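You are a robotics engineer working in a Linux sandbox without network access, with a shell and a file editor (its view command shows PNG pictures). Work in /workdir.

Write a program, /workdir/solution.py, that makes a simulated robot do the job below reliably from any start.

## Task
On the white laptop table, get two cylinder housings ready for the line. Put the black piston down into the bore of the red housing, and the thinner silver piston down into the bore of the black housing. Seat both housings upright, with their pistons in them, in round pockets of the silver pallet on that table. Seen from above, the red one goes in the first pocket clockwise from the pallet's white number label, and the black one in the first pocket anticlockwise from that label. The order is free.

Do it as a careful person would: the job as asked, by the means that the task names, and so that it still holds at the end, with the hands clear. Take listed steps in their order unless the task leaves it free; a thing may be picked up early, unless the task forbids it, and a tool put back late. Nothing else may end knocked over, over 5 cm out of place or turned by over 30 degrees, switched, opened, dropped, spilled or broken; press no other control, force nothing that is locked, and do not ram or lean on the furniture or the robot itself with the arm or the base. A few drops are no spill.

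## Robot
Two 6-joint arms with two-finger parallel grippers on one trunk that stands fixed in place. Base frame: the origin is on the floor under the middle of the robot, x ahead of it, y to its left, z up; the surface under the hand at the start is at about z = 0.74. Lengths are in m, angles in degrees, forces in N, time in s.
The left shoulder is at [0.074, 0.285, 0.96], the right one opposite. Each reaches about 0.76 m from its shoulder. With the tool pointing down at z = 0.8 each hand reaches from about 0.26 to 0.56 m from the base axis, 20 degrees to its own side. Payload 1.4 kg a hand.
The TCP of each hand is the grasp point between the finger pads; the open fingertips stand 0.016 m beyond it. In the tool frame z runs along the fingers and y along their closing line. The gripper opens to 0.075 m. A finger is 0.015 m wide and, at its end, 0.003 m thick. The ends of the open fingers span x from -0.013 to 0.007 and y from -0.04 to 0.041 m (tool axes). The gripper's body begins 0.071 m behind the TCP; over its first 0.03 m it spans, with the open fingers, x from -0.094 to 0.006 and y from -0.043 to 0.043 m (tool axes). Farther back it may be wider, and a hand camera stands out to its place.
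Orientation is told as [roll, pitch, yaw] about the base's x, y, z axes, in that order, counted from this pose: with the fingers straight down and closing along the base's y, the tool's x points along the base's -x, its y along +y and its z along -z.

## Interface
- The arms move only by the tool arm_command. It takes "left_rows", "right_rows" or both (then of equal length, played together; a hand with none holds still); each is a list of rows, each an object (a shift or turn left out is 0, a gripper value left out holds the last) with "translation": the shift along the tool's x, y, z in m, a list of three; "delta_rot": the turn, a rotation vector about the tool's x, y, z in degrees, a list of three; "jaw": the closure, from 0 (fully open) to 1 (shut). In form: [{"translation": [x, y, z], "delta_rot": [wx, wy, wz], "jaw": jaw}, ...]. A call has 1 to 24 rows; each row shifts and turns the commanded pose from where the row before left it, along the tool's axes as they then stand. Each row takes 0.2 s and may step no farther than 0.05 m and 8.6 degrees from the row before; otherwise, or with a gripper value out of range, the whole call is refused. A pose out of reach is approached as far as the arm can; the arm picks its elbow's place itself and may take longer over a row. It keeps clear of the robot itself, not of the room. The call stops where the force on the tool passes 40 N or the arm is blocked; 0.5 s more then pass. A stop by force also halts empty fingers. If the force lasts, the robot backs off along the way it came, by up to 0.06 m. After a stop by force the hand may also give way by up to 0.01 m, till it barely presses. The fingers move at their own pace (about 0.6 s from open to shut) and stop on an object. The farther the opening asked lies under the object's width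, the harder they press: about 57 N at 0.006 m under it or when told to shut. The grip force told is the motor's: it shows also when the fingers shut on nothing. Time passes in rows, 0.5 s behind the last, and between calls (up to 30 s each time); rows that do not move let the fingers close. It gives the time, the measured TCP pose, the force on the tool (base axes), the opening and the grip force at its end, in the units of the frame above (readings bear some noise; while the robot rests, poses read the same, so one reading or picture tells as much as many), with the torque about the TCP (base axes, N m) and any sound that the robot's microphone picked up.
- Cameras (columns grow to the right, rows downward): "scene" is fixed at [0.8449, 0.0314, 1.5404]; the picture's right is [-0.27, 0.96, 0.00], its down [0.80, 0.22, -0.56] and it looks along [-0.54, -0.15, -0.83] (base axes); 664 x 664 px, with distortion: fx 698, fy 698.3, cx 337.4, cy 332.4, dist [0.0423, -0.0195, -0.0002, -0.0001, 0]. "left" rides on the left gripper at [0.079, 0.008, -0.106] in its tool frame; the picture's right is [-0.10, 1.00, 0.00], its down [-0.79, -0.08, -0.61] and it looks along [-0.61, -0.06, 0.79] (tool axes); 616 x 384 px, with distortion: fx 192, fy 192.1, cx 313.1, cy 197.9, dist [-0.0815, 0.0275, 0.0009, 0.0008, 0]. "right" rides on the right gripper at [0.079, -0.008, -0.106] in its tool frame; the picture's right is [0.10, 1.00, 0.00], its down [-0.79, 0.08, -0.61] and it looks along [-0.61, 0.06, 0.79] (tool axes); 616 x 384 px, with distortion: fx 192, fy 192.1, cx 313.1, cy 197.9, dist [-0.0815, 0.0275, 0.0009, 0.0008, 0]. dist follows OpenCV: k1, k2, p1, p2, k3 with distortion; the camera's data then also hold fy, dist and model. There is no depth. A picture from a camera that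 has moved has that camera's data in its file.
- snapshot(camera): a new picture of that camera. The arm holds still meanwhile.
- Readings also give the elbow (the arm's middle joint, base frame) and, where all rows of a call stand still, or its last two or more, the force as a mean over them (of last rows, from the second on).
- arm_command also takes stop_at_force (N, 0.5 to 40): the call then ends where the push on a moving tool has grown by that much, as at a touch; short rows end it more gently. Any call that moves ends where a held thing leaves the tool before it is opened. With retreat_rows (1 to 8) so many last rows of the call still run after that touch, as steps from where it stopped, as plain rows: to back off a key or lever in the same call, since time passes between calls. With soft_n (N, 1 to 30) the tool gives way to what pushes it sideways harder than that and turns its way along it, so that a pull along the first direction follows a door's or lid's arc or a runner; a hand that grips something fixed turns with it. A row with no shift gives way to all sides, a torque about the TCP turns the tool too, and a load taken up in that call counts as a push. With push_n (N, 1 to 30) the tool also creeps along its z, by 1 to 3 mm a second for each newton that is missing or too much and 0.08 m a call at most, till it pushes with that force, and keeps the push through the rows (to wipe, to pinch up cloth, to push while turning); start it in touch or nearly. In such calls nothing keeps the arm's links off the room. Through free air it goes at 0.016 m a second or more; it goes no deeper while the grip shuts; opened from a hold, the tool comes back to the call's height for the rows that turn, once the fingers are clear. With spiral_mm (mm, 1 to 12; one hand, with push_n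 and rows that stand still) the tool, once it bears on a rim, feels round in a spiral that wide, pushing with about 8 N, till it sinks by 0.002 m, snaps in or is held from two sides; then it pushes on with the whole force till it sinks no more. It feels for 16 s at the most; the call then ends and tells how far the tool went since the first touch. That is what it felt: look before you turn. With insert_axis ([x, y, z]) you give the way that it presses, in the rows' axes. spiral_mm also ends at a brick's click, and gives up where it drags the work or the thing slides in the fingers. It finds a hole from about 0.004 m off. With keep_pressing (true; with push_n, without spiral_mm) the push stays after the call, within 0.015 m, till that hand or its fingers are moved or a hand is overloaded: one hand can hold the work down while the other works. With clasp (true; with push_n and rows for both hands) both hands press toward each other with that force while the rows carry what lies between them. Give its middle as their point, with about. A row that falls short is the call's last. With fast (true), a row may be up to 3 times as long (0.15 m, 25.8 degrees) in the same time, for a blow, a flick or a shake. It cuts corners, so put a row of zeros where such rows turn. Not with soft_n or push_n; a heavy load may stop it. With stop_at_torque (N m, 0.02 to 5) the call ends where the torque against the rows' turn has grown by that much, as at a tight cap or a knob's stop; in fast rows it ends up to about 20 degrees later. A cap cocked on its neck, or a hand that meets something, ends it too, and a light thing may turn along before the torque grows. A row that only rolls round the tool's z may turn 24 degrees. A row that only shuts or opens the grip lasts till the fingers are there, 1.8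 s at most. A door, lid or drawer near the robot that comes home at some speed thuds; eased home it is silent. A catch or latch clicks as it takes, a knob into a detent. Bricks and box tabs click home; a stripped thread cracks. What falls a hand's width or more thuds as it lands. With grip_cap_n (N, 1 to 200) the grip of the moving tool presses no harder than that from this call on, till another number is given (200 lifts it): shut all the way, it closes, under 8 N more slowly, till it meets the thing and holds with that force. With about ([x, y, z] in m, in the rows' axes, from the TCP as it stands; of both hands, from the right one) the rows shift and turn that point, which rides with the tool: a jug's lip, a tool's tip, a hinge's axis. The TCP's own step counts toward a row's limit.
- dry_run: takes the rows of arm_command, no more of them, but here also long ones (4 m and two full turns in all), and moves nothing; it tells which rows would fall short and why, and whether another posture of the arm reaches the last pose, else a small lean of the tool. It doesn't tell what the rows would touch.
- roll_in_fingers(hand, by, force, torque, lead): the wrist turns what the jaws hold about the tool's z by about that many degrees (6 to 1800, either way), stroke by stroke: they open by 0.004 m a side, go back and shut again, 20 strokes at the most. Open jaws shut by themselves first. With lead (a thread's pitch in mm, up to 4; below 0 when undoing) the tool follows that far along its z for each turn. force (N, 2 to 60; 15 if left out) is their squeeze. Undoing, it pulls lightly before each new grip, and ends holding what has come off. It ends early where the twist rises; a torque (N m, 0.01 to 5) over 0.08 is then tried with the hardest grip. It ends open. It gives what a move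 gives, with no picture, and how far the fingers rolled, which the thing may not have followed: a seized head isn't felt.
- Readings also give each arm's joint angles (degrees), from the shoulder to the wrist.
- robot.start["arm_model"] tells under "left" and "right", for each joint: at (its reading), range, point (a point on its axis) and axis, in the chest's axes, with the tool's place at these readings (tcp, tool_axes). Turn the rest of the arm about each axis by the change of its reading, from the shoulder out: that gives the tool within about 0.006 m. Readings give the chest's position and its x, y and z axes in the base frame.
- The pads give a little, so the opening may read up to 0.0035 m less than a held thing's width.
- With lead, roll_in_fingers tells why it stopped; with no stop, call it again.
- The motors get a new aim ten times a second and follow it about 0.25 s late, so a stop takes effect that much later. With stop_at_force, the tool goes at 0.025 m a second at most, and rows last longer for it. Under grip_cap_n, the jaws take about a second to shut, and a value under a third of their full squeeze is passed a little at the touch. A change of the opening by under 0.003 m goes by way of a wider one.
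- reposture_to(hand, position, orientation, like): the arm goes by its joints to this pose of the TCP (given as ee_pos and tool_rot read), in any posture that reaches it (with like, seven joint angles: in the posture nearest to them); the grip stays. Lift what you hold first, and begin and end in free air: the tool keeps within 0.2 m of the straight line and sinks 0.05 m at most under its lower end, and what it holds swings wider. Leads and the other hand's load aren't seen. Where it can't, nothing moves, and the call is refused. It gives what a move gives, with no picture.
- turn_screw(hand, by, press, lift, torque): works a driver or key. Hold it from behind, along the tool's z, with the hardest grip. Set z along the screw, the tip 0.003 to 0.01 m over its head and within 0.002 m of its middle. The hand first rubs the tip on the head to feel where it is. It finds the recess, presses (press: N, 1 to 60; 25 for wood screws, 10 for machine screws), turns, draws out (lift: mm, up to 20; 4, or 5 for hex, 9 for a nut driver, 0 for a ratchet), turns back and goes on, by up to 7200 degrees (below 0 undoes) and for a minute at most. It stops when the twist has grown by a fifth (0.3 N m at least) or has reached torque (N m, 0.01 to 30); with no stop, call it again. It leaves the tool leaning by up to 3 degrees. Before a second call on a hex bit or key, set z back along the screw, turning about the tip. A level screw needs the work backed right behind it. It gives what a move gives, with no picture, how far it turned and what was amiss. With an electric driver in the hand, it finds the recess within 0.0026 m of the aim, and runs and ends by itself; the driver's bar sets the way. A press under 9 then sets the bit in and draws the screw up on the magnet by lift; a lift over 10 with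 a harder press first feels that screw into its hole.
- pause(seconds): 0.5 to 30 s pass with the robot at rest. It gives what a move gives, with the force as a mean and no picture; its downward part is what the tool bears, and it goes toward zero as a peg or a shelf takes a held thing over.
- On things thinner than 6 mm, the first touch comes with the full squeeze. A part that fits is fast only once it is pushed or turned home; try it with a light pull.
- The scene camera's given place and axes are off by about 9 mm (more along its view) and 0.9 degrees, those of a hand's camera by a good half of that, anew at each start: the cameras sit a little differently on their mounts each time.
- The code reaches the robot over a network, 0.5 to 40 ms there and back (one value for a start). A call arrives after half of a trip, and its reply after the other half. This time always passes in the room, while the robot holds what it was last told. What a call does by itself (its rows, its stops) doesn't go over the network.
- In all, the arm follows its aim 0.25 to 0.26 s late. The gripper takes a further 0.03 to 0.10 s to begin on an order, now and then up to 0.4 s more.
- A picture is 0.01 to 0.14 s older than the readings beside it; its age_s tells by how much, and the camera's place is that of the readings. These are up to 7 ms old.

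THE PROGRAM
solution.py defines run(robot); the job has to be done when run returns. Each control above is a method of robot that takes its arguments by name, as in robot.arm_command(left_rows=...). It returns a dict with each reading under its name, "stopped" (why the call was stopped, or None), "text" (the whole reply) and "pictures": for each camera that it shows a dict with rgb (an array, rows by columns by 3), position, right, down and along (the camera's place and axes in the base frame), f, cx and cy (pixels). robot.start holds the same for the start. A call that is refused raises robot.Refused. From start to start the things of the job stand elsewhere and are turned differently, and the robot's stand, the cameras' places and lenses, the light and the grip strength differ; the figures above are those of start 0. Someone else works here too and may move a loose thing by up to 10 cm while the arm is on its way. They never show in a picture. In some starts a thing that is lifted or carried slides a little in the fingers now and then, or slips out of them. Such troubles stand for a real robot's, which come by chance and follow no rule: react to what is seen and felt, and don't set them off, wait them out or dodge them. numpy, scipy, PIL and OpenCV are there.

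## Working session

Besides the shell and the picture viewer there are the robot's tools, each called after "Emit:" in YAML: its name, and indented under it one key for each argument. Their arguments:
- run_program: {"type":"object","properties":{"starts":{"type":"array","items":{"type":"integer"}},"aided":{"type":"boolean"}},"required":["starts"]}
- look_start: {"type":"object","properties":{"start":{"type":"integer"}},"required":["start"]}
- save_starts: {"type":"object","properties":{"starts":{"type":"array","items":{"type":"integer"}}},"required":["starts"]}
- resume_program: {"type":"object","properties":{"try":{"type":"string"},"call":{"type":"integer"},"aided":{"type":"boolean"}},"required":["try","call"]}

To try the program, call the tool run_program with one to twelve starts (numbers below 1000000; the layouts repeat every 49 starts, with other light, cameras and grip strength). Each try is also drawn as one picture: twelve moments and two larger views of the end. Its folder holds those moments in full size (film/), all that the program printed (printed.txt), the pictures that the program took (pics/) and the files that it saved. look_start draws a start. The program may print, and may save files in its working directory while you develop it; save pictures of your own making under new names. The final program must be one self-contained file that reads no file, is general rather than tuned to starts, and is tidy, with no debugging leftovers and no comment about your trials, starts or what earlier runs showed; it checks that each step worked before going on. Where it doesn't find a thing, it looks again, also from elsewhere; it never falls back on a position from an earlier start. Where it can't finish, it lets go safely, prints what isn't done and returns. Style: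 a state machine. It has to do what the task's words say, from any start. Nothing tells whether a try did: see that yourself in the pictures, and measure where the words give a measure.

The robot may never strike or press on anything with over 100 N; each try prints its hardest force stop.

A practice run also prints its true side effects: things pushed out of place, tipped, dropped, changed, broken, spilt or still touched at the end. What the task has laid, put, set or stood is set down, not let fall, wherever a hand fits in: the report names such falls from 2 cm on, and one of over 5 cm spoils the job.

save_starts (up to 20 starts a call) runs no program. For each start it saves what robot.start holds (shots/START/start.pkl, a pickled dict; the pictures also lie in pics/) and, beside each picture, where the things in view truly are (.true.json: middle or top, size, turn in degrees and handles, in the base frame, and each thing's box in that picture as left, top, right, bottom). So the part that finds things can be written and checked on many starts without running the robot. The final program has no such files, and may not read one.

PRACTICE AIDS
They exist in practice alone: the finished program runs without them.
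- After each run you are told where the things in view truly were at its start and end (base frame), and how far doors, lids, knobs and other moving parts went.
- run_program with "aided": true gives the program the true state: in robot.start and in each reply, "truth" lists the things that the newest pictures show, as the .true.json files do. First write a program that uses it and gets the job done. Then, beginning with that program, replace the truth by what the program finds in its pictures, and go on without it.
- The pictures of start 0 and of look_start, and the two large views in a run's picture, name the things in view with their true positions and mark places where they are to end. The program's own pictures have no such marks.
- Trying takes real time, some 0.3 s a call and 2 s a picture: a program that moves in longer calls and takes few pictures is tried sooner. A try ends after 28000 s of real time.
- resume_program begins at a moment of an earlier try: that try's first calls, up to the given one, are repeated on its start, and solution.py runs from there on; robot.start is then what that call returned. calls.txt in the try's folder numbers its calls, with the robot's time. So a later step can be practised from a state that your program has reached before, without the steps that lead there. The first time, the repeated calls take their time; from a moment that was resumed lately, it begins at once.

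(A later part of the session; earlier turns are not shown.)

Emit:
run_program:
  starts: [300,301,302,303,304,305,306,307,308,309,310,311]
  aided: false

```text
start 300: the program ran to its end; ended at 211 s after 149 calls; force stops 0; side effects: none; picture: runs/039_start300/film.png
truly, at the start (base frame, m): large piston middle [0.668, -0.173, 0.752], turned -17.0 degrees; housing red top [0.477, -0.277, 0.743], turned -56.0 degrees; small piston middle [0.434, -0.378, 0.752], turned -90.0 degrees; housing black top [0.399, -0.31, 0.743], turned -76.0 degrees; large-bore housing middle [0.477, -0.277, 0.752], turned -66.0 degrees; fourth pocket of pallet 04 top [0.471, -0.009, 0.777], turned 28.0 degrees; small-bore housing middle [0.399, -0.31, 0.752], turned 18.0 degrees; second pocket of pallet 04 top [0.419, 0.089, 0.777], turned 28.0 degrees; network plug tab middle [0.308, -0.285, 0.765], turned to -0.0 degrees (shut 0.0, open 18.0); network plug middle [0.309, -0.285, 0.754], turned -137.0 degrees; carrier pallet middle [0.415, 0.025, 0.76], turned 28.0 degrees; large-bore housing middle [0.481, -0.41, 0.752], turned 135.0 degrees; laptop middle [0.192, -0.448, 0.752], turned -137.0 degrees; laptop lid middle [0.323, -0.588, 0.869], turned to 125.1 degrees (shut 0.0, open 135.0); network lead middle [0.479, -0.116, 0.745]; paper sheet middle [0.721, -0.371, 0.74]
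truly, at the end (base frame, m): large piston middle [0.471, -0.009, 0.792], turned 6.0 degrees; housing red top [0.471, -0.009, 0.78], turned -23.0 degrees; small piston middle [0.419, 0.09, 0.792], turned -30.0 degrees; housing black top [0.42, 0.09, 0.78], turned -26.0 degrees; large-bore housing middle [0.471, -0.009, 0.789], turned -33.0 degrees; fourth pocket of pallet 04 top [0.472, -0.009, 0.777], turned 28.0 degrees; small-bore housing middle [0.42, 0.09, 0.789], turned 68.0 degrees; second pocket of pallet 04 top [0.419, 0.089, 0.777], turned 28.0 degrees; laptop lid middle [0.323, -0.588, 0.869], turned to 125.1 degrees (shut 0.0, open 135.0); laptop middle [0.192, -0.448, 0.752], turned -137.0 degrees; network plug tab middle [0.308, -0.285, 0.765], turned to -0.0 degrees (shut 0.0, open 18.0); network plug middle [0.309, -0.285, 0.754], turned -137.0 degrees; large-bore housing middle [0.481, -0.41, 0.752], turned 135.0 degrees
truly, parts that move: network plug tab turns from 0 (shut) to 18 (open) degrees: -0 at the start, -0 to -0 on the way, -0 at the end; laptop lid turns from 0 (shut) to 135 (open) degrees: 125.1 at the start, 125.1 to 125.1 on the way, 125.1 at the end; air pressure knob turns from 0 (shut) to 240 (open) degrees: 180 at the start, 180 to 180 on the way, 180 at the end
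Done: both housings are in their pockets, each with its piston.

start 301: the program ran to its end; ended at 220 s after 153 calls; force stops 0; side effects: none; picture: runs/039_start301/film.png
truly, at the start (base frame, m): large piston middle [0.643, -0.154, 0.752], turned -27.0 degrees; housing red top [0.706, -0.18, 0.743], turned -29.0 degrees; small piston middle [0.511, -0.275, 0.752], turned 59.0 degrees; housing black top [0.57, -0.255, 0.743], turned -171.0 degrees; large-bore housing middle [0.706, -0.18, 0.752], turned -39.0 degrees; fourth pocket of pallet 04 top [0.486, 0.01, 0.777], turned -5.0 degrees; small-bore housing middle [0.57, -0.255, 0.752], turned -77.0 degrees; second pocket of pallet 04 top [0.497, 0.12, 0.777], turned -5.0 degrees; carrier pallet middle [0.457, 0.069, 0.76], turned -5.0 degrees; network plug tab middle [0.379, -0.215, 0.765], turned to -0.0 degrees (shut 0.0, open 18.0); network plug middle [0.379, -0.214, 0.754], turned -137.0 degrees; laptop middle [0.263, -0.378, 0.752], turned -137.0 degrees; laptop lid middle [0.394, -0.518, 0.869], turned to 125.1 degrees (shut 0.0, open 135.0); network lead middle [0.549, -0.046, 0.745]; large-bore housing middle [0.552, -0.339, 0.752], turned 135.0 degrees; charging lead middle [0.405, -0.618, 0.745]
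truly, at the end (base frame, m): large piston middle [0.485, 0.009, 0.792], turned -6.0 degrees; housing red top [0.486, 0.01, 0.78], turned 10.0 degrees; small piston middle [0.496, 0.12, 0.792], turned -174.0 degrees; housing black top [0.497, 0.12, 0.78], turned -99.0 degrees; large-bore housing middle [0.486, 0.01, 0.789], turned 0.0 degrees; fourth pocket of pallet 04 top [0.486, 0.01, 0.777], turned -6.0 degrees; small-bore housing middle [0.497, 0.12, 0.789], turned -5.0 degrees; second pocket of pallet 04 top [0.497, 0.121, 0.777], turned -6.0 degrees; laptop lid middle [0.394, -0.518, 0.869], turned to 125.1 degrees (shut 0.0, open 135.0); laptop middle [0.263, -0.378, 0.752], turned -137.0 degrees; network plug tab middle [0.379, -0.215, 0.765], turned to -0.0 degrees (shut 0.0, open 18.0); network plug middle [0.379, -0.214, 0.754], turned -137.0 degrees
truly, parts that move: network plug tab turns from 0 (shut) to 18 (open) degrees: -0 at the start, -0 to -0 on the way, -0 at the end; laptop lid turns from 0 (shut) to 135 (open) degrees: 125.1 at the start, 125.1 to 125.1 on the way, 125.1 at the end; air pressure knob turns from 0 (shut) to 240 (open) degrees: 180 at the start, 180 to 180 on the way, 180 at the end
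Done: both housings are in their pockets, each with its piston.

start 302: the program ran to its end; ended at 304 s after 214 calls; force stops 0; side effects: none; picture: runs/039_start302/film.png
truly, at the start (base frame, m): large piston middle [0.714, -0.096, 0.752], turned -177.0 degrees; housing red top [0.58, -0.279, 0.743], turned -59.0 degrees; small piston middle [0.524, -0.438, 0.752], turned 98.0 degrees; housing black top [0.444, -0.175, 0.743], turned -90.0 degrees; large-bore housing middle [0.58, -0.279, 0.752], turned -69.0 degrees; fourth pocket of pallet 04 top [0.426, -0.037, 0.777], turned 12.0 degrees; small-bore housing middle [0.444, -0.175, 0.752], turned 4.0 degrees; second pocket of pallet 04 top [0.402, 0.072, 0.777], turned 12.0 degrees; carrier pallet middle [0.381, 0.011, 0.76], turned 12.0 degrees; network plug tab middle [0.344, -0.25, 0.765], turned to -0.0 degrees (shut 0.0, open 18.0); network plug middle [0.344, -0.25, 0.754], turned -137.0 degrees; laptop lid middle [0.358, -0.553, 0.869], turned to 125.1 degrees (shut 0.0, open 135.0); laptop middle [0.228, -0.413, 0.752], turned -137.0 degrees; network lead middle [0.514, -0.081, 0.745]; large-bore housing middle [0.516, -0.375, 0.752], turned 135.0 degrees
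truly, at the end (base frame, m): large piston middle [0.426, -0.037, 0.792], turned -154.0 degrees; housing red top [0.427, -0.036, 0.78], turned 30.0 degrees; small piston middle [0.403, 0.073, 0.792], turned -127.0 degrees; housing black top [0.403, 0.072, 0.78], turned -18.0 degrees; large-bore housing middle [0.427, -0.036, 0.789], turned 20.0 degrees; fourth pocket of pallet 04 top [0.428, -0.036, 0.777], turned 13.0 degrees; small-bore housing middle [0.403, 0.072, 0.789], turned 76.0 degrees; second pocket of pallet 04 top [0.403, 0.072, 0.777], turned 13.0 degrees; laptop lid middle [0.358, -0.553, 0.869], turned to 125.1 degrees (shut 0.0, open 135.0); laptop middle [0.228, -0.413, 0.752], turned -137.0 degrees; network plug tab middle [0.344, -0.25, 0.765], turned to -0.0 degrees (shut 0.0, open 18.0); network plug middle [0.344, -0.25, 0.754], turned -137.0 degrees
truly, parts that move: network plug tab turns from 0 (shut) to 18 (open) degrees: -0 at the start, -0 to -0 on the way, -0 at the end; laptop lid turns from 0 (shut) to 135 (open) degrees: 125.1 at the start, 125.1 to 125.1 on the way, 125.1 at the end; air pressure knob turns from 0 (shut) to 240 (open) degrees: 180 at the start, 180 to 180 on the way, 180 at the end
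Done: both housings are in their pockets, each with its piston.

start 303: the program ran to its end; ended at 215 s after 164 calls; force stops 0; side effects: none; picture: runs/039_start303/film.png
truly, at the start (base frame, m): large piston middle [0.61, -0.204, 0.752], turned 57.0 degrees; housing red top [0.588, -0.293, 0.743], turned 112.0 degrees; small piston middle [0.51, -0.245, 0.752], turned -127.0 degrees; housing black top [0.357, -0.058, 0.743], turned -12.0 degrees; large-bore housing middle [0.588, -0.293, 0.752], turned 102.0 degrees; fourth pocket of pallet 04 top [0.293, 0.047, 0.777], turned 138.0 degrees; small-bore housing middle [0.357, -0.058, 0.752], turned 82.0 degrees; second pocket of pallet 04 top [0.219, -0.035, 0.777], turned 138.0 degrees; network plug tab middle [0.344, -0.25, 0.765], turned to -0.0 degrees (shut 0.0, open 18.0); carrier pallet middle [0.281, -0.018, 0.76], turned 138.0 degrees; network plug middle [0.344, -0.25, 0.754], turned -137.0 degrees; laptop middle [0.228, -0.413, 0.752], turned -137.0 degrees; large-bore housing middle [0.516, -0.375, 0.752], turned 135.0 degrees; laptop lid middle [0.358, -0.553, 0.869], turned to 125.1 degrees (shut 0.0, open 135.0); network lead middle [0.514, -0.081, 0.745]; charging lead middle [0.369, -0.654, 0.745]
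truly, at the end (base frame, m): large piston middle [0.293, 0.046, 0.792], turned 111.0 degrees; housing red top [0.293, 0.046, 0.78], turned 175.0 degrees; small piston middle [0.51, -0.245, 0.752], turned -127.0 degrees; housing black top [0.465, -0.306, 0.743], turned 28.0 degrees; large-bore housing middle [0.293, 0.046, 0.789], turned 165.0 degrees; fourth pocket of pallet 04 top [0.293, 0.047, 0.777], turned 138.0 degrees; small-bore housing middle [0.465, -0.306, 0.752], turned 122.0 degrees; second pocket of pallet 04 top [0.219, -0.035, 0.777], turned 138.0 degrees; laptop lid middle [0.358, -0.553, 0.869], turned to 125.1 degrees (shut 0.0, open 135.0); laptop middle [0.228, -0.413, 0.752], turned -137.0 degrees; network plug tab middle [0.344, -0.25, 0.765], turned to -0.0 degrees (shut 0.0, open 18.0); network plug middle [0.344, -0.25, 0.754], turned -137.0 degrees; large-bore housing middle [0.516, -0.375, 0.752], turned 135.0 degrees
truly, parts that move: network plug tab turns from 0 (shut) to 18 (open) degrees: -0 at the start, -0 to -0 on the way, -0 at the end; laptop lid turns from 0 (shut) to 135 (open) degrees: 125.1 at the start, 125.1 to 125.1 on the way, 125.1 at the end; air pressure knob turns from 0 (shut) to 240 (open) degrees: 180 at the start, 180 to 180 on the way, 180 at the end
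carry: no clear way
carry: no clear way
carry: no clear way
carry: no clear way
carry: no clear way
carry: no clear way
carry: no clear way
carry: no clear way
carry: no clear way
Not done: the black housing is not in its place.
Not done: the silver piston is not in its place.

start 304: the program ran to its end; ended at 200 s after 142 calls; force stops 0; side effects: none; picture: runs/039_start304/film.png
truly, at the start (base frame, m): large piston middle [0.679, -0.218, 0.752], turned 137.0 degrees; housing red top [0.503, -0.272, 0.743], turned 166.0 degrees; small piston middle [0.547, -0.246, 0.752], turned -133.0 degrees; housing black top [0.474, -0.144, 0.743], turned 92.0 degrees; large-bore housing middle [0.503, -0.272, 0.752], turned 156.0 degrees; fourth pocket of pallet 04 top [0.35, 0.072, 0.777], turned -156.0 degrees; small-bore housing middle [0.474, -0.144, 0.752], turned -174.0 degrees; second pocket of pallet 04 top [0.396, -0.03, 0.777], turned -156.0 degrees; network plug tab middle [0.344, -0.25, 0.765], turned to -0.0 degrees (shut 0.0, open 18.0); network plug middle [0.344, -0.25, 0.754], turned -137.0 degrees; carrier pallet middle [0.404, 0.035, 0.76], turned -156.0 degrees; laptop middle [0.228, -0.413, 0.752], turned -137.0 degrees; laptop lid middle [0.358, -0.553, 0.869], turned to 125.1 degrees (shut 0.0, open 135.0); large-bore housing middle [0.516, -0.375, 0.752], turned 135.0 degrees; network lead middle [0.514, -0.081, 0.745]
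truly, at the end (base frame, m): large piston middle [0.349, 0.07, 0.792], turned 136.0 degrees; housing red top [0.349, 0.071, 0.78], turned -147.0 degrees; small piston middle [0.395, -0.03, 0.792], turned -99.0 degrees; housing black top [0.395, -0.03, 0.78], turned 150.0 degrees; large-bore housing middle [0.349, 0.071, 0.789], turned -157.0 degrees; fourth pocket of pallet 04 top [0.35, 0.072, 0.777], turned -155.0 degrees; small-bore housing middle [0.395, -0.03, 0.789], turned -116.0 degrees; second pocket of pallet 04 top [0.396, -0.029, 0.777], turned -155.0 degrees; laptop lid middle [0.358, -0.553, 0.869], turned to 125.1 degrees (shut 0.0, open 135.0); laptop middle [0.228, -0.413, 0.752], turned -137.0 degrees; network plug middle [0.344, -0.25, 0.754], turned -137.0 degrees; large-bore housing middle [0.516, -0.375, 0.752], turned 135.0 degrees
truly, parts that move: network plug tab turns from 0 (shut) to 18 (open) degrees: -0 at the start, -0 to -0 on the way, -0 at the end; laptop lid turns from 0 (shut) to 135 (open) degrees: 125.1 at the start, 125.1 to 125.1 on the way, 125.1 at the end; air pressure knob turns from 0 (shut) to 240 (open) degrees: 180 at the start, 180 to 180 on the way, 180 at the end
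Done: both housings are in their pockets, each with its piston.

start 305: the program ran to its end; ended at 257 s after 192 calls; force stops 0; side effects: none; picture: runs/039_start305/film.png
truly, at the start (base frame, m): large piston middle [0.731, -0.168, 0.752], turned -147.0 degrees; housing red top [0.664, -0.234, 0.743], turned -119.0 degrees; small piston middle [0.52, -0.233, 0.752], turned -57.0 degrees; housing black top [0.53, -0.076, 0.743], turned 1.0 degrees; large-bore housing middle [0.664, -0.234, 0.752], turned -129.0 degrees; fourth pocket of pallet 04 top [0.435, 0.167, 0.777], turned 173.0 degrees; small-bore housing middle [0.53, -0.076, 0.752], turned 95.0 degrees; second pocket of pallet 04 top [0.422, 0.057, 0.777], turned 173.0 degrees; network plug tab middle [0.379, -0.215, 0.765], turned to -0.0 degrees (shut 0.0, open 18.0); network plug middle [0.379, -0.214, 0.754], turned -137.0 degrees; large-bore housing middle [0.552, -0.339, 0.752], turned 135.0 degrees; laptop middle [0.263, -0.378, 0.752], turned -137.0 degrees; carrier pallet middle [0.462, 0.107, 0.76], turned 173.0 degrees; network lead middle [0.549, -0.046, 0.745]; laptop lid middle [0.394, -0.518, 0.869], turned to 125.1 degrees (shut 0.0, open 135.0); paper sheet middle [0.792, -0.3, 0.74]
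truly, at the end (base frame, m): large piston middle [0.439, 0.173, 0.792], turned -134.0 degrees; housing red top [0.439, 0.172, 0.78], turned -65.0 degrees; small piston middle [0.423, 0.062, 0.792], turned -25.0 degrees; housing black top [0.423, 0.062, 0.78], turned 82.0 degrees; large-bore housing middle [0.439, 0.172, 0.789], turned -75.0 degrees; fourth pocket of pallet 04 top [0.439, 0.171, 0.777], turned 172.0 degrees; small-bore housing middle [0.423, 0.062, 0.789], turned 176.0 degrees; second pocket of pallet 04 top [0.423, 0.061, 0.777], turned 172.0 degrees; laptop lid middle [0.394, -0.518, 0.869], turned to 125.1 degrees (shut 0.0, open 135.0); laptop middle [0.263, -0.378, 0.752], turned -137.0 degrees; network plug tab middle [0.379, -0.215, 0.765], turned to -0.0 degrees (shut 0.0, open 18.0); network plug middle [0.379, -0.214, 0.754], turned -137.0 degrees
truly, parts that move: network plug tab turns from 0 (shut) to 18 (open) degrees: -0 at the start, -0 to -0 on the way, -0 at the end; laptop lid turns from 0 (shut) to 135 (open) degrees: 125.1 at the start, 125.1 to 125.1 on the way, 125.1 at the end; air pressure knob turns from 0 (shut) to 240 (open) degrees: 180 at the start, 180 to 180 on the way, 180 at the end
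Done: both housings are in their pockets, each with its piston.

start 306: the program ran to its end; ended at 214 s after 144 calls; force stops 0; side effects: none; picture: runs/039_start306/film.png
truly, at the start (base frame, m): large piston middle [0.648, -0.264, 0.752], turned 23.0 degrees; housing red top [0.574, -0.338, 0.743], turned 12.0 degrees; small piston middle [0.561, -0.239, 0.752], turned 180.0 degrees; housing black top [0.459, -0.113, 0.76], turned -149.0 degrees; large-bore housing middle [0.574, -0.338, 0.752], turned 2.0 degrees; fourth pocket of pallet 04 top [0.414, 0.03, 0.777], turned 135.0 degrees; small-bore housing middle [0.464, -0.121, 0.76], turned -149.0 degrees; second pocket of pallet 04 top [0.335, -0.048, 0.777], turned 135.0 degrees; network plug tab middle [0.379, -0.285, 0.765], turned to -0.0 degrees (shut 0.0, open 18.0); network plug middle [0.379, -0.285, 0.754], turned -137.0 degrees; carrier pallet middle [0.398, -0.033, 0.76], turned 135.0 degrees; laptop middle [0.263, -0.448, 0.752], turned -137.0 degrees; laptop lid middle [0.394, -0.588, 0.869], turned to 125.1 degrees (shut 0.0, open 135.0); large-bore housing middle [0.552, -0.41, 0.752], turned 135.0 degrees; network lead middle [0.549, -0.116, 0.745]
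truly, at the end (base frame, m): large piston middle [0.419, 0.034, 0.792], turned 60.0 degrees; housing red top [0.418, 0.034, 0.78], turned 57.0 degrees; small piston middle [0.338, -0.043, 0.792], turned -143.0 degrees; housing black top [0.338, -0.043, 0.78], turned -46.0 degrees; large-bore housing middle [0.418, 0.034, 0.789], turned 47.0 degrees; fourth pocket of pallet 04 top [0.419, 0.034, 0.777], turned 133.0 degrees; small-bore housing middle [0.338, -0.043, 0.789], turned 48.0 degrees; second pocket of pallet 04 top [0.338, -0.042, 0.777], turned 133.0 degrees; laptop lid middle [0.394, -0.588, 0.869], turned to 125.2 degrees (shut 0.0, open 135.0); laptop middle [0.263, -0.448, 0.752], turned -137.0 degrees; network plug middle [0.379, -0.285, 0.754], turned -137.0 degrees
truly, parts that move: network plug tab turns from 0 (shut) to 18 (open) degrees: -0 at the start, -0 to -0 on the way, -0 at the end; laptop lid turns from 0 (shut) to 135 (open) degrees: 125.1 at the start, 125.1 to 125.2 on the way, 125.2 at the end; air pressure knob turns from 0 (shut) to 240 (open) degrees: 180 at the start, 180 to 180 on the way, 180 at the end
Done: both housings are in their pockets, each with its piston.

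start 307: the program ran to its end; ended at 181 s after 129 calls; force stops 0; side effects: none; picture: runs/039_start307/film.png
truly, at the start (base frame, m): large piston middle [0.665, -0.219, 0.752], turned 80.0 degrees; housing red top [0.606, -0.366, 0.743], turned 146.0 degrees; small piston middle [0.546, -0.392, 0.752], turned -152.0 degrees; housing black top [0.52, -0.346, 0.743], turned -142.0 degrees; large-bore housing middle [0.606, -0.366, 0.752], turned 136.0 degrees; fourth pocket of pallet 04 top [0.39, -0.13, 0.777], turned -13.0 degrees; small-bore housing middle [0.52, -0.346, 0.752], turned -48.0 degrees; second pocket of pallet 04 top [0.415, -0.022, 0.777], turned -13.0 degrees; network plug tab middle [0.344, -0.321, 0.765], turned to -0.0 degrees (shut 0.0, open 18.0); carrier pallet middle [0.369, -0.068, 0.76], turned -13.0 degrees; network plug middle [0.344, -0.32, 0.754], turned -137.0 degrees; laptop lid middle [0.358, -0.624, 0.869], turned to 125.1 degrees (shut 0.0, open 135.0); laptop middle [0.228, -0.484, 0.752], turned -137.0 degrees; large-bore housing middle [0.516, -0.445, 0.752], turned 135.0 degrees; network lead middle [0.514, -0.152, 0.745]; paper sheet middle [0.757, -0.406, 0.74]
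truly, at the end (base frame, m): large piston middle [0.389, -0.131, 0.792], turned 88.0 degrees; housing red top [0.389, -0.131, 0.78], turned 178.0 degrees; small piston middle [0.414, -0.022, 0.792], turned -106.0 degrees; housing black top [0.414, -0.022, 0.78], turned -99.0 degrees; large-bore housing middle [0.389, -0.131, 0.789], turned 168.0 degrees; fourth pocket of pallet 04 top [0.39, -0.13, 0.777], turned -13.0 degrees; small-bore housing middle [0.414, -0.022, 0.789], turned -5.0 degrees; second pocket of pallet 04 top [0.415, -0.022, 0.777], turned -13.0 degrees; laptop lid middle [0.358, -0.624, 0.869], turned to 125.1 degrees (shut 0.0, open 135.0); laptop middle [0.228, -0.484, 0.752], turned -137.0 degrees; network plug tab middle [0.344, -0.321, 0.765], turned to -0.0 degrees (shut 0.0, open 18.0); network plug middle [0.344, -0.32, 0.754], turned -137.0 degrees
truly, parts that move: network plug tab turns from 0 (shut) to 18 (open) degrees: -0 at the start, -0 to -0 on the way, -0 at the end; laptop lid turns from 0 (shut) to 135 (open) degrees: 125.1 at the start, 125.1 to 125.1 on the way, 125.1 at the end; air pressure knob turns from 0 (shut) to 240 (open) degrees: 180 at the start, 180 to 180 on the way, 180 at the end
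Done: both housings are in their pockets, each with its piston.

start 308: the program ran to its end; ended at 201 s after 152 calls; force stops 0; side effects: none; picture: runs/039_start308/film.png
truly, at the start (base frame, m): large piston middle [0.656, -0.337, 0.752], turned 42.0 degrees; housing red top [0.699, -0.248, 0.743], turned -151.0 degrees; small piston middle [0.461, -0.345, 0.752], turned 99.0 degrees; housing black top [0.525, -0.177, 0.743], turned -62.0 degrees; large-bore housing middle [0.699, -0.248, 0.752], turned -161.0 degrees; fourth pocket of pallet 04 top [0.385, -0.025, 0.777], turned 142.0 degrees; small-bore housing middle [0.525, -0.177, 0.752], turned 32.0 degrees; second pocket of pallet 04 top [0.316, -0.112, 0.777], turned 142.0 degrees; network plug tab middle [0.379, -0.285, 0.765], turned to -0.0 degrees (shut 0.0, open 18.0); carrier pallet middle [0.377, -0.09, 0.76], turned 142.0 degrees; network plug middle [0.379, -0.285, 0.754], turned -137.0 degrees; laptop middle [0.263, -0.448, 0.752], turned -137.0 degrees; laptop lid middle [0.394, -0.588, 0.869], turned to 125.1 degrees (shut 0.0, open 135.0); network lead middle [0.549, -0.116, 0.745]; large-bore housing middle [0.552, -0.41, 0.752], turned 135.0 degrees
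truly, at the end (base frame, m): large piston middle [0.385, -0.025, 0.792], turned 92.0 degrees; housing red top [0.385, -0.026, 0.78], turned -115.0 degrees; small piston middle [0.317, -0.111, 0.792], turned 132.0 degrees; housing black top [0.317, -0.112, 0.78], turned -41.0 degrees; large-bore housing middle [0.385, -0.026, 0.789], turned -125.0 degrees; fourth pocket of pallet 04 top [0.385, -0.025, 0.777], turned 142.0 degrees; small-bore housing middle [0.317, -0.112, 0.789], turned 53.0 degrees; second pocket of pallet 04 top [0.316, -0.112, 0.777], turned 142.0 degrees; laptop lid middle [0.394, -0.588, 0.869], turned to 125.1 degrees (shut 0.0, open 135.0); laptop middle [0.263, -0.448, 0.752], turned -137.0 degrees; network plug tab middle [0.379, -0.285, 0.765], turned to -0.0 degrees (shut 0.0, open 18.0); network plug middle [0.379, -0.285, 0.754], turned -137.0 degrees
truly, parts that move: network plug tab turns from 0 (shut) to 18 (open) degrees: -0 at the start, -0 to -0 on the way, -0 at the end; laptop lid turns from 0 (shut) to 135 (open) degrees: 125.1 at the start, 125.1 to 125.1 on the way, 125.1 at the end; air pressure knob turns from 0 (shut) to 240 (open) degrees: 180 at the start, 180 to 180 on the way, 180 at the end
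Done: both housings are in their pockets, each with its piston.

start 309: the program ran to its end; ended at 312 s after 199 calls; force stops 0; side effects: none; picture: runs/039_start309/film.png
truly, at the start (base frame, m): large piston middle [0.557, -0.174, 0.752], turned -127.0 degrees; housing red top [0.663, -0.219, 0.743], turned 17.0 degrees; small piston middle [0.597, -0.378, 0.752], turned 112.0 degrees; housing black top [0.377, -0.137, 0.76], turned -53.0 degrees; large-bore housing middle [0.663, -0.219, 0.752], turned 7.0 degrees; fourth pocket of pallet 04 top [0.479, 0.162, 0.777], turned 112.0 degrees; small-bore housing middle [0.385, -0.132, 0.76], turned -53.0 degrees; second pocket of pallet 04 top [0.376, 0.119, 0.777], turned 112.0 degrees; network plug tab middle [0.379, -0.215, 0.765], turned to -0.0 degrees (shut 0.0, open 18.0); network plug middle [0.379, -0.214, 0.754], turned -137.0 degrees; carrier pallet middle [0.44, 0.109, 0.76], turned 112.0 degrees; laptop middle [0.263, -0.378, 0.752], turned -137.0 degrees; large-bore housing middle [0.552, -0.339, 0.752], turned 135.0 degrees; laptop lid middle [0.394, -0.518, 0.869], turned to 125.1 degrees (shut 0.0, open 135.0); network lead middle [0.549, -0.046, 0.745]; charging plug middle [0.27, -0.561, 0.752], turned -137.0 degrees
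truly, at the end (base frame, m): large piston middle [0.489, 0.167, 0.792], turned -77.0 degrees; housing red top [0.489, 0.167, 0.78], turned 58.0 degrees; small piston middle [0.387, 0.125, 0.792], turned -146.0 degrees; housing black top [0.387, 0.125, 0.78], turned -113.0 degrees; large-bore housing middle [0.489, 0.167, 0.789], turned 48.0 degrees; fourth pocket of pallet 04 top [0.49, 0.168, 0.777], turned 112.0 degrees; small-bore housing middle [0.387, 0.125, 0.789], turned -19.0 degrees; second pocket of pallet 04 top [0.387, 0.125, 0.777], turned 112.0 degrees; laptop lid middle [0.394, -0.518, 0.869], turned to 125.1 degrees (shut 0.0, open 135.0); laptop middle [0.263, -0.378, 0.752], turned -137.0 degrees; charging plug middle [0.27, -0.561, 0.752], turned -137.0 degrees; network plug tab middle [0.379, -0.215, 0.765], turned to -0.0 degrees (shut 0.0, open 18.0)
truly, parts that move: network plug tab turns from 0 (shut) to 18 (open) degrees: -0 at the start, -0 to -0 on the way, -0 at the end; laptop lid turns from 0 (shut) to 135 (open) degrees: 125.1 at the start, 125.1 to 125.1 on the way, 125.1 at the end; air pressure knob turns from 0 (shut) to 240 (open) degrees: 180 at the start, 180 to 180 on the way, 180 at the end
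Done: both housings are in their pockets, each with its piston.

start 310: the program ran to its end; ended at 197 s after 141 calls; force stops 0; side effects: none; picture: runs/039_start310/film.png
truly, at the start (base frame, m): large piston middle [0.619, -0.306, 0.752], turned -139.0 degrees; housing red top [0.602, -0.226, 0.743], turned -126.0 degrees; small piston middle [0.5, -0.332, 0.752], turned 22.0 degrees; housing black top [0.491, -0.238, 0.743], turned -146.0 degrees; large-bore housing middle [0.602, -0.226, 0.752], turned -136.0 degrees; fourth pocket of pallet 04 top [0.433, -0.056, 0.777], turned 48.0 degrees; small-bore housing middle [0.491, -0.238, 0.752], turned -52.0 degrees; second pocket of pallet 04 top [0.351, 0.018, 0.777], turned 48.0 degrees; carrier pallet middle [0.369, -0.044, 0.76], turned 48.0 degrees; network plug tab middle [0.344, -0.321, 0.765], turned to -0.0 degrees (shut 0.0, open 18.0); network plug middle [0.344, -0.32, 0.754], turned -137.0 degrees; laptop middle [0.228, -0.484, 0.752], turned -137.0 degrees; network lead middle [0.514, -0.152, 0.745]; large-bore housing middle [0.516, -0.445, 0.752], turned 135.0 degrees; laptop lid middle [0.358, -0.624, 0.869], turned to 125.1 degrees (shut 0.0, open 135.0)
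truly, at the end (base frame, m): large piston middle [0.432, -0.056, 0.792], turned -105.0 degrees; housing red top [0.433, -0.057, 0.78], turned -99.0 degrees; small piston middle [0.35, 0.018, 0.792], turned 85.0 degrees; housing black top [0.35, 0.018, 0.78], turned -66.0 degrees; large-bore housing middle [0.433, -0.057, 0.789], turned -109.0 degrees; fourth pocket of pallet 04 top [0.434, -0.056, 0.777], turned 48.0 degrees; small-bore housing middle [0.35, 0.018, 0.789], turned 28.0 degrees; second pocket of pallet 04 top [0.351, 0.018, 0.777], turned 48.0 degrees; laptop lid middle [0.358, -0.624, 0.869], turned to 125.1 degrees (shut 0.0, open 135.0); laptop middle [0.228, -0.484, 0.752], turned -137.0 degrees; network plug tab middle [0.344, -0.321, 0.765], turned to -0.0 degrees (shut 0.0, open 18.0); network plug middle [0.344, -0.32, 0.754], turned -137.0 degrees
truly, parts that move: network plug tab turns from 0 (shut) to 18 (open) degrees: -0 at the start, -0 to -0 on the way, -0 at the end; laptop lid turns from 0 (shut) to 135 (open) degrees: 125.1 at the start, 125.1 to 125.1 on the way, 125.1 at the end; air pressure knob turns from 0 (shut) to 240 (open) degrees: 180 at the start, 180 to 180 on the way, 180 at the end
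Done: both housings are in their pockets, each with its piston.

start 311: the program ran to its end; ended at 284 s after 172 calls; force stops 0; side effects: none; picture: runs/039_start311/film.png
truly, at the start (base frame, m): large piston middle [0.618, -0.303, 0.752], turned 169.0 degrees; housing red top [0.524, -0.284, 0.743], turned 147.0 degrees; small piston middle [0.477, -0.419, 0.752], turned -40.0 degrees; housing black top [0.464, -0.256, 0.743], turned -4.0 degrees; large-bore housing middle [0.524, -0.284, 0.752], turned 137.0 degrees; fourth pocket of pallet 04 top [0.343, -0.027, 0.777], turned -93.0 degrees; small-bore housing middle [0.464, -0.256, 0.752], turned 90.0 degrees; second pocket of pallet 04 top [0.453, -0.033, 0.777], turned -93.0 degrees; carrier pallet middle [0.4, 0.004, 0.76], turned -93.0 degrees; network plug tab middle [0.344, -0.25, 0.765], turned to -0.0 degrees (shut 0.0, open 18.0); laptop middle [0.228, -0.413, 0.752], turned -137.0 degrees; network plug middle [0.344, -0.25, 0.754], turned -137.0 degrees; laptop lid middle [0.358, -0.553, 0.869], turned to 125.1 degrees (shut 0.0, open 135.0); network lead middle [0.514, -0.081, 0.745]; large-bore housing middle [0.516, -0.375, 0.752], turned 135.0 degrees
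truly, at the end (base frame, m): large piston middle [0.342, -0.027, 0.792], turned -144.0 degrees; housing red top [0.342, -0.028, 0.78], turned -169.0 degrees; small piston middle [0.454, -0.032, 0.792], turned -55.0 degrees; housing black top [0.454, -0.033, 0.78], turned 24.0 degrees; large-bore housing middle [0.342, -0.028, 0.789], turned -179.0 degrees; fourth pocket of pallet 04 top [0.343, -0.027, 0.777], turned -93.0 degrees; small-bore housing middle [0.454, -0.033, 0.789], turned 118.0 degrees; second pocket of pallet 04 top [0.453, -0.033, 0.777], turned -93.0 degrees; laptop lid middle [0.358, -0.552, 0.869], turned to 124.7 degrees (shut 0.0, open 135.0); laptop middle [0.228, -0.413, 0.752], turned -137.0 degrees; network plug tab middle [0.344, -0.25, 0.765], turned to -0.0 degrees (shut 0.0, open 18.0); network plug middle [0.344, -0.25, 0.754], turned -137.0 degrees; large-bore housing middle [0.516, -0.375, 0.752], turned 135.0 degrees
truly, parts that move: network plug tab turns from 0 (shut) to 18 (open) degrees: -0 at the start, -0 to -0 on the way, -0 at the end; laptop lid turns from 0 (shut) to 135 (open) degrees: 125.1 at the start, 80.5 to 125.1 on the way, 124.7 at the end; air pressure knob turns from 0 (shut) to 240 (open) degrees: 180 at the start, 180 to 180 on the way, 180 at the end
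Done: both housings are in their pockets, each with its piston.
```

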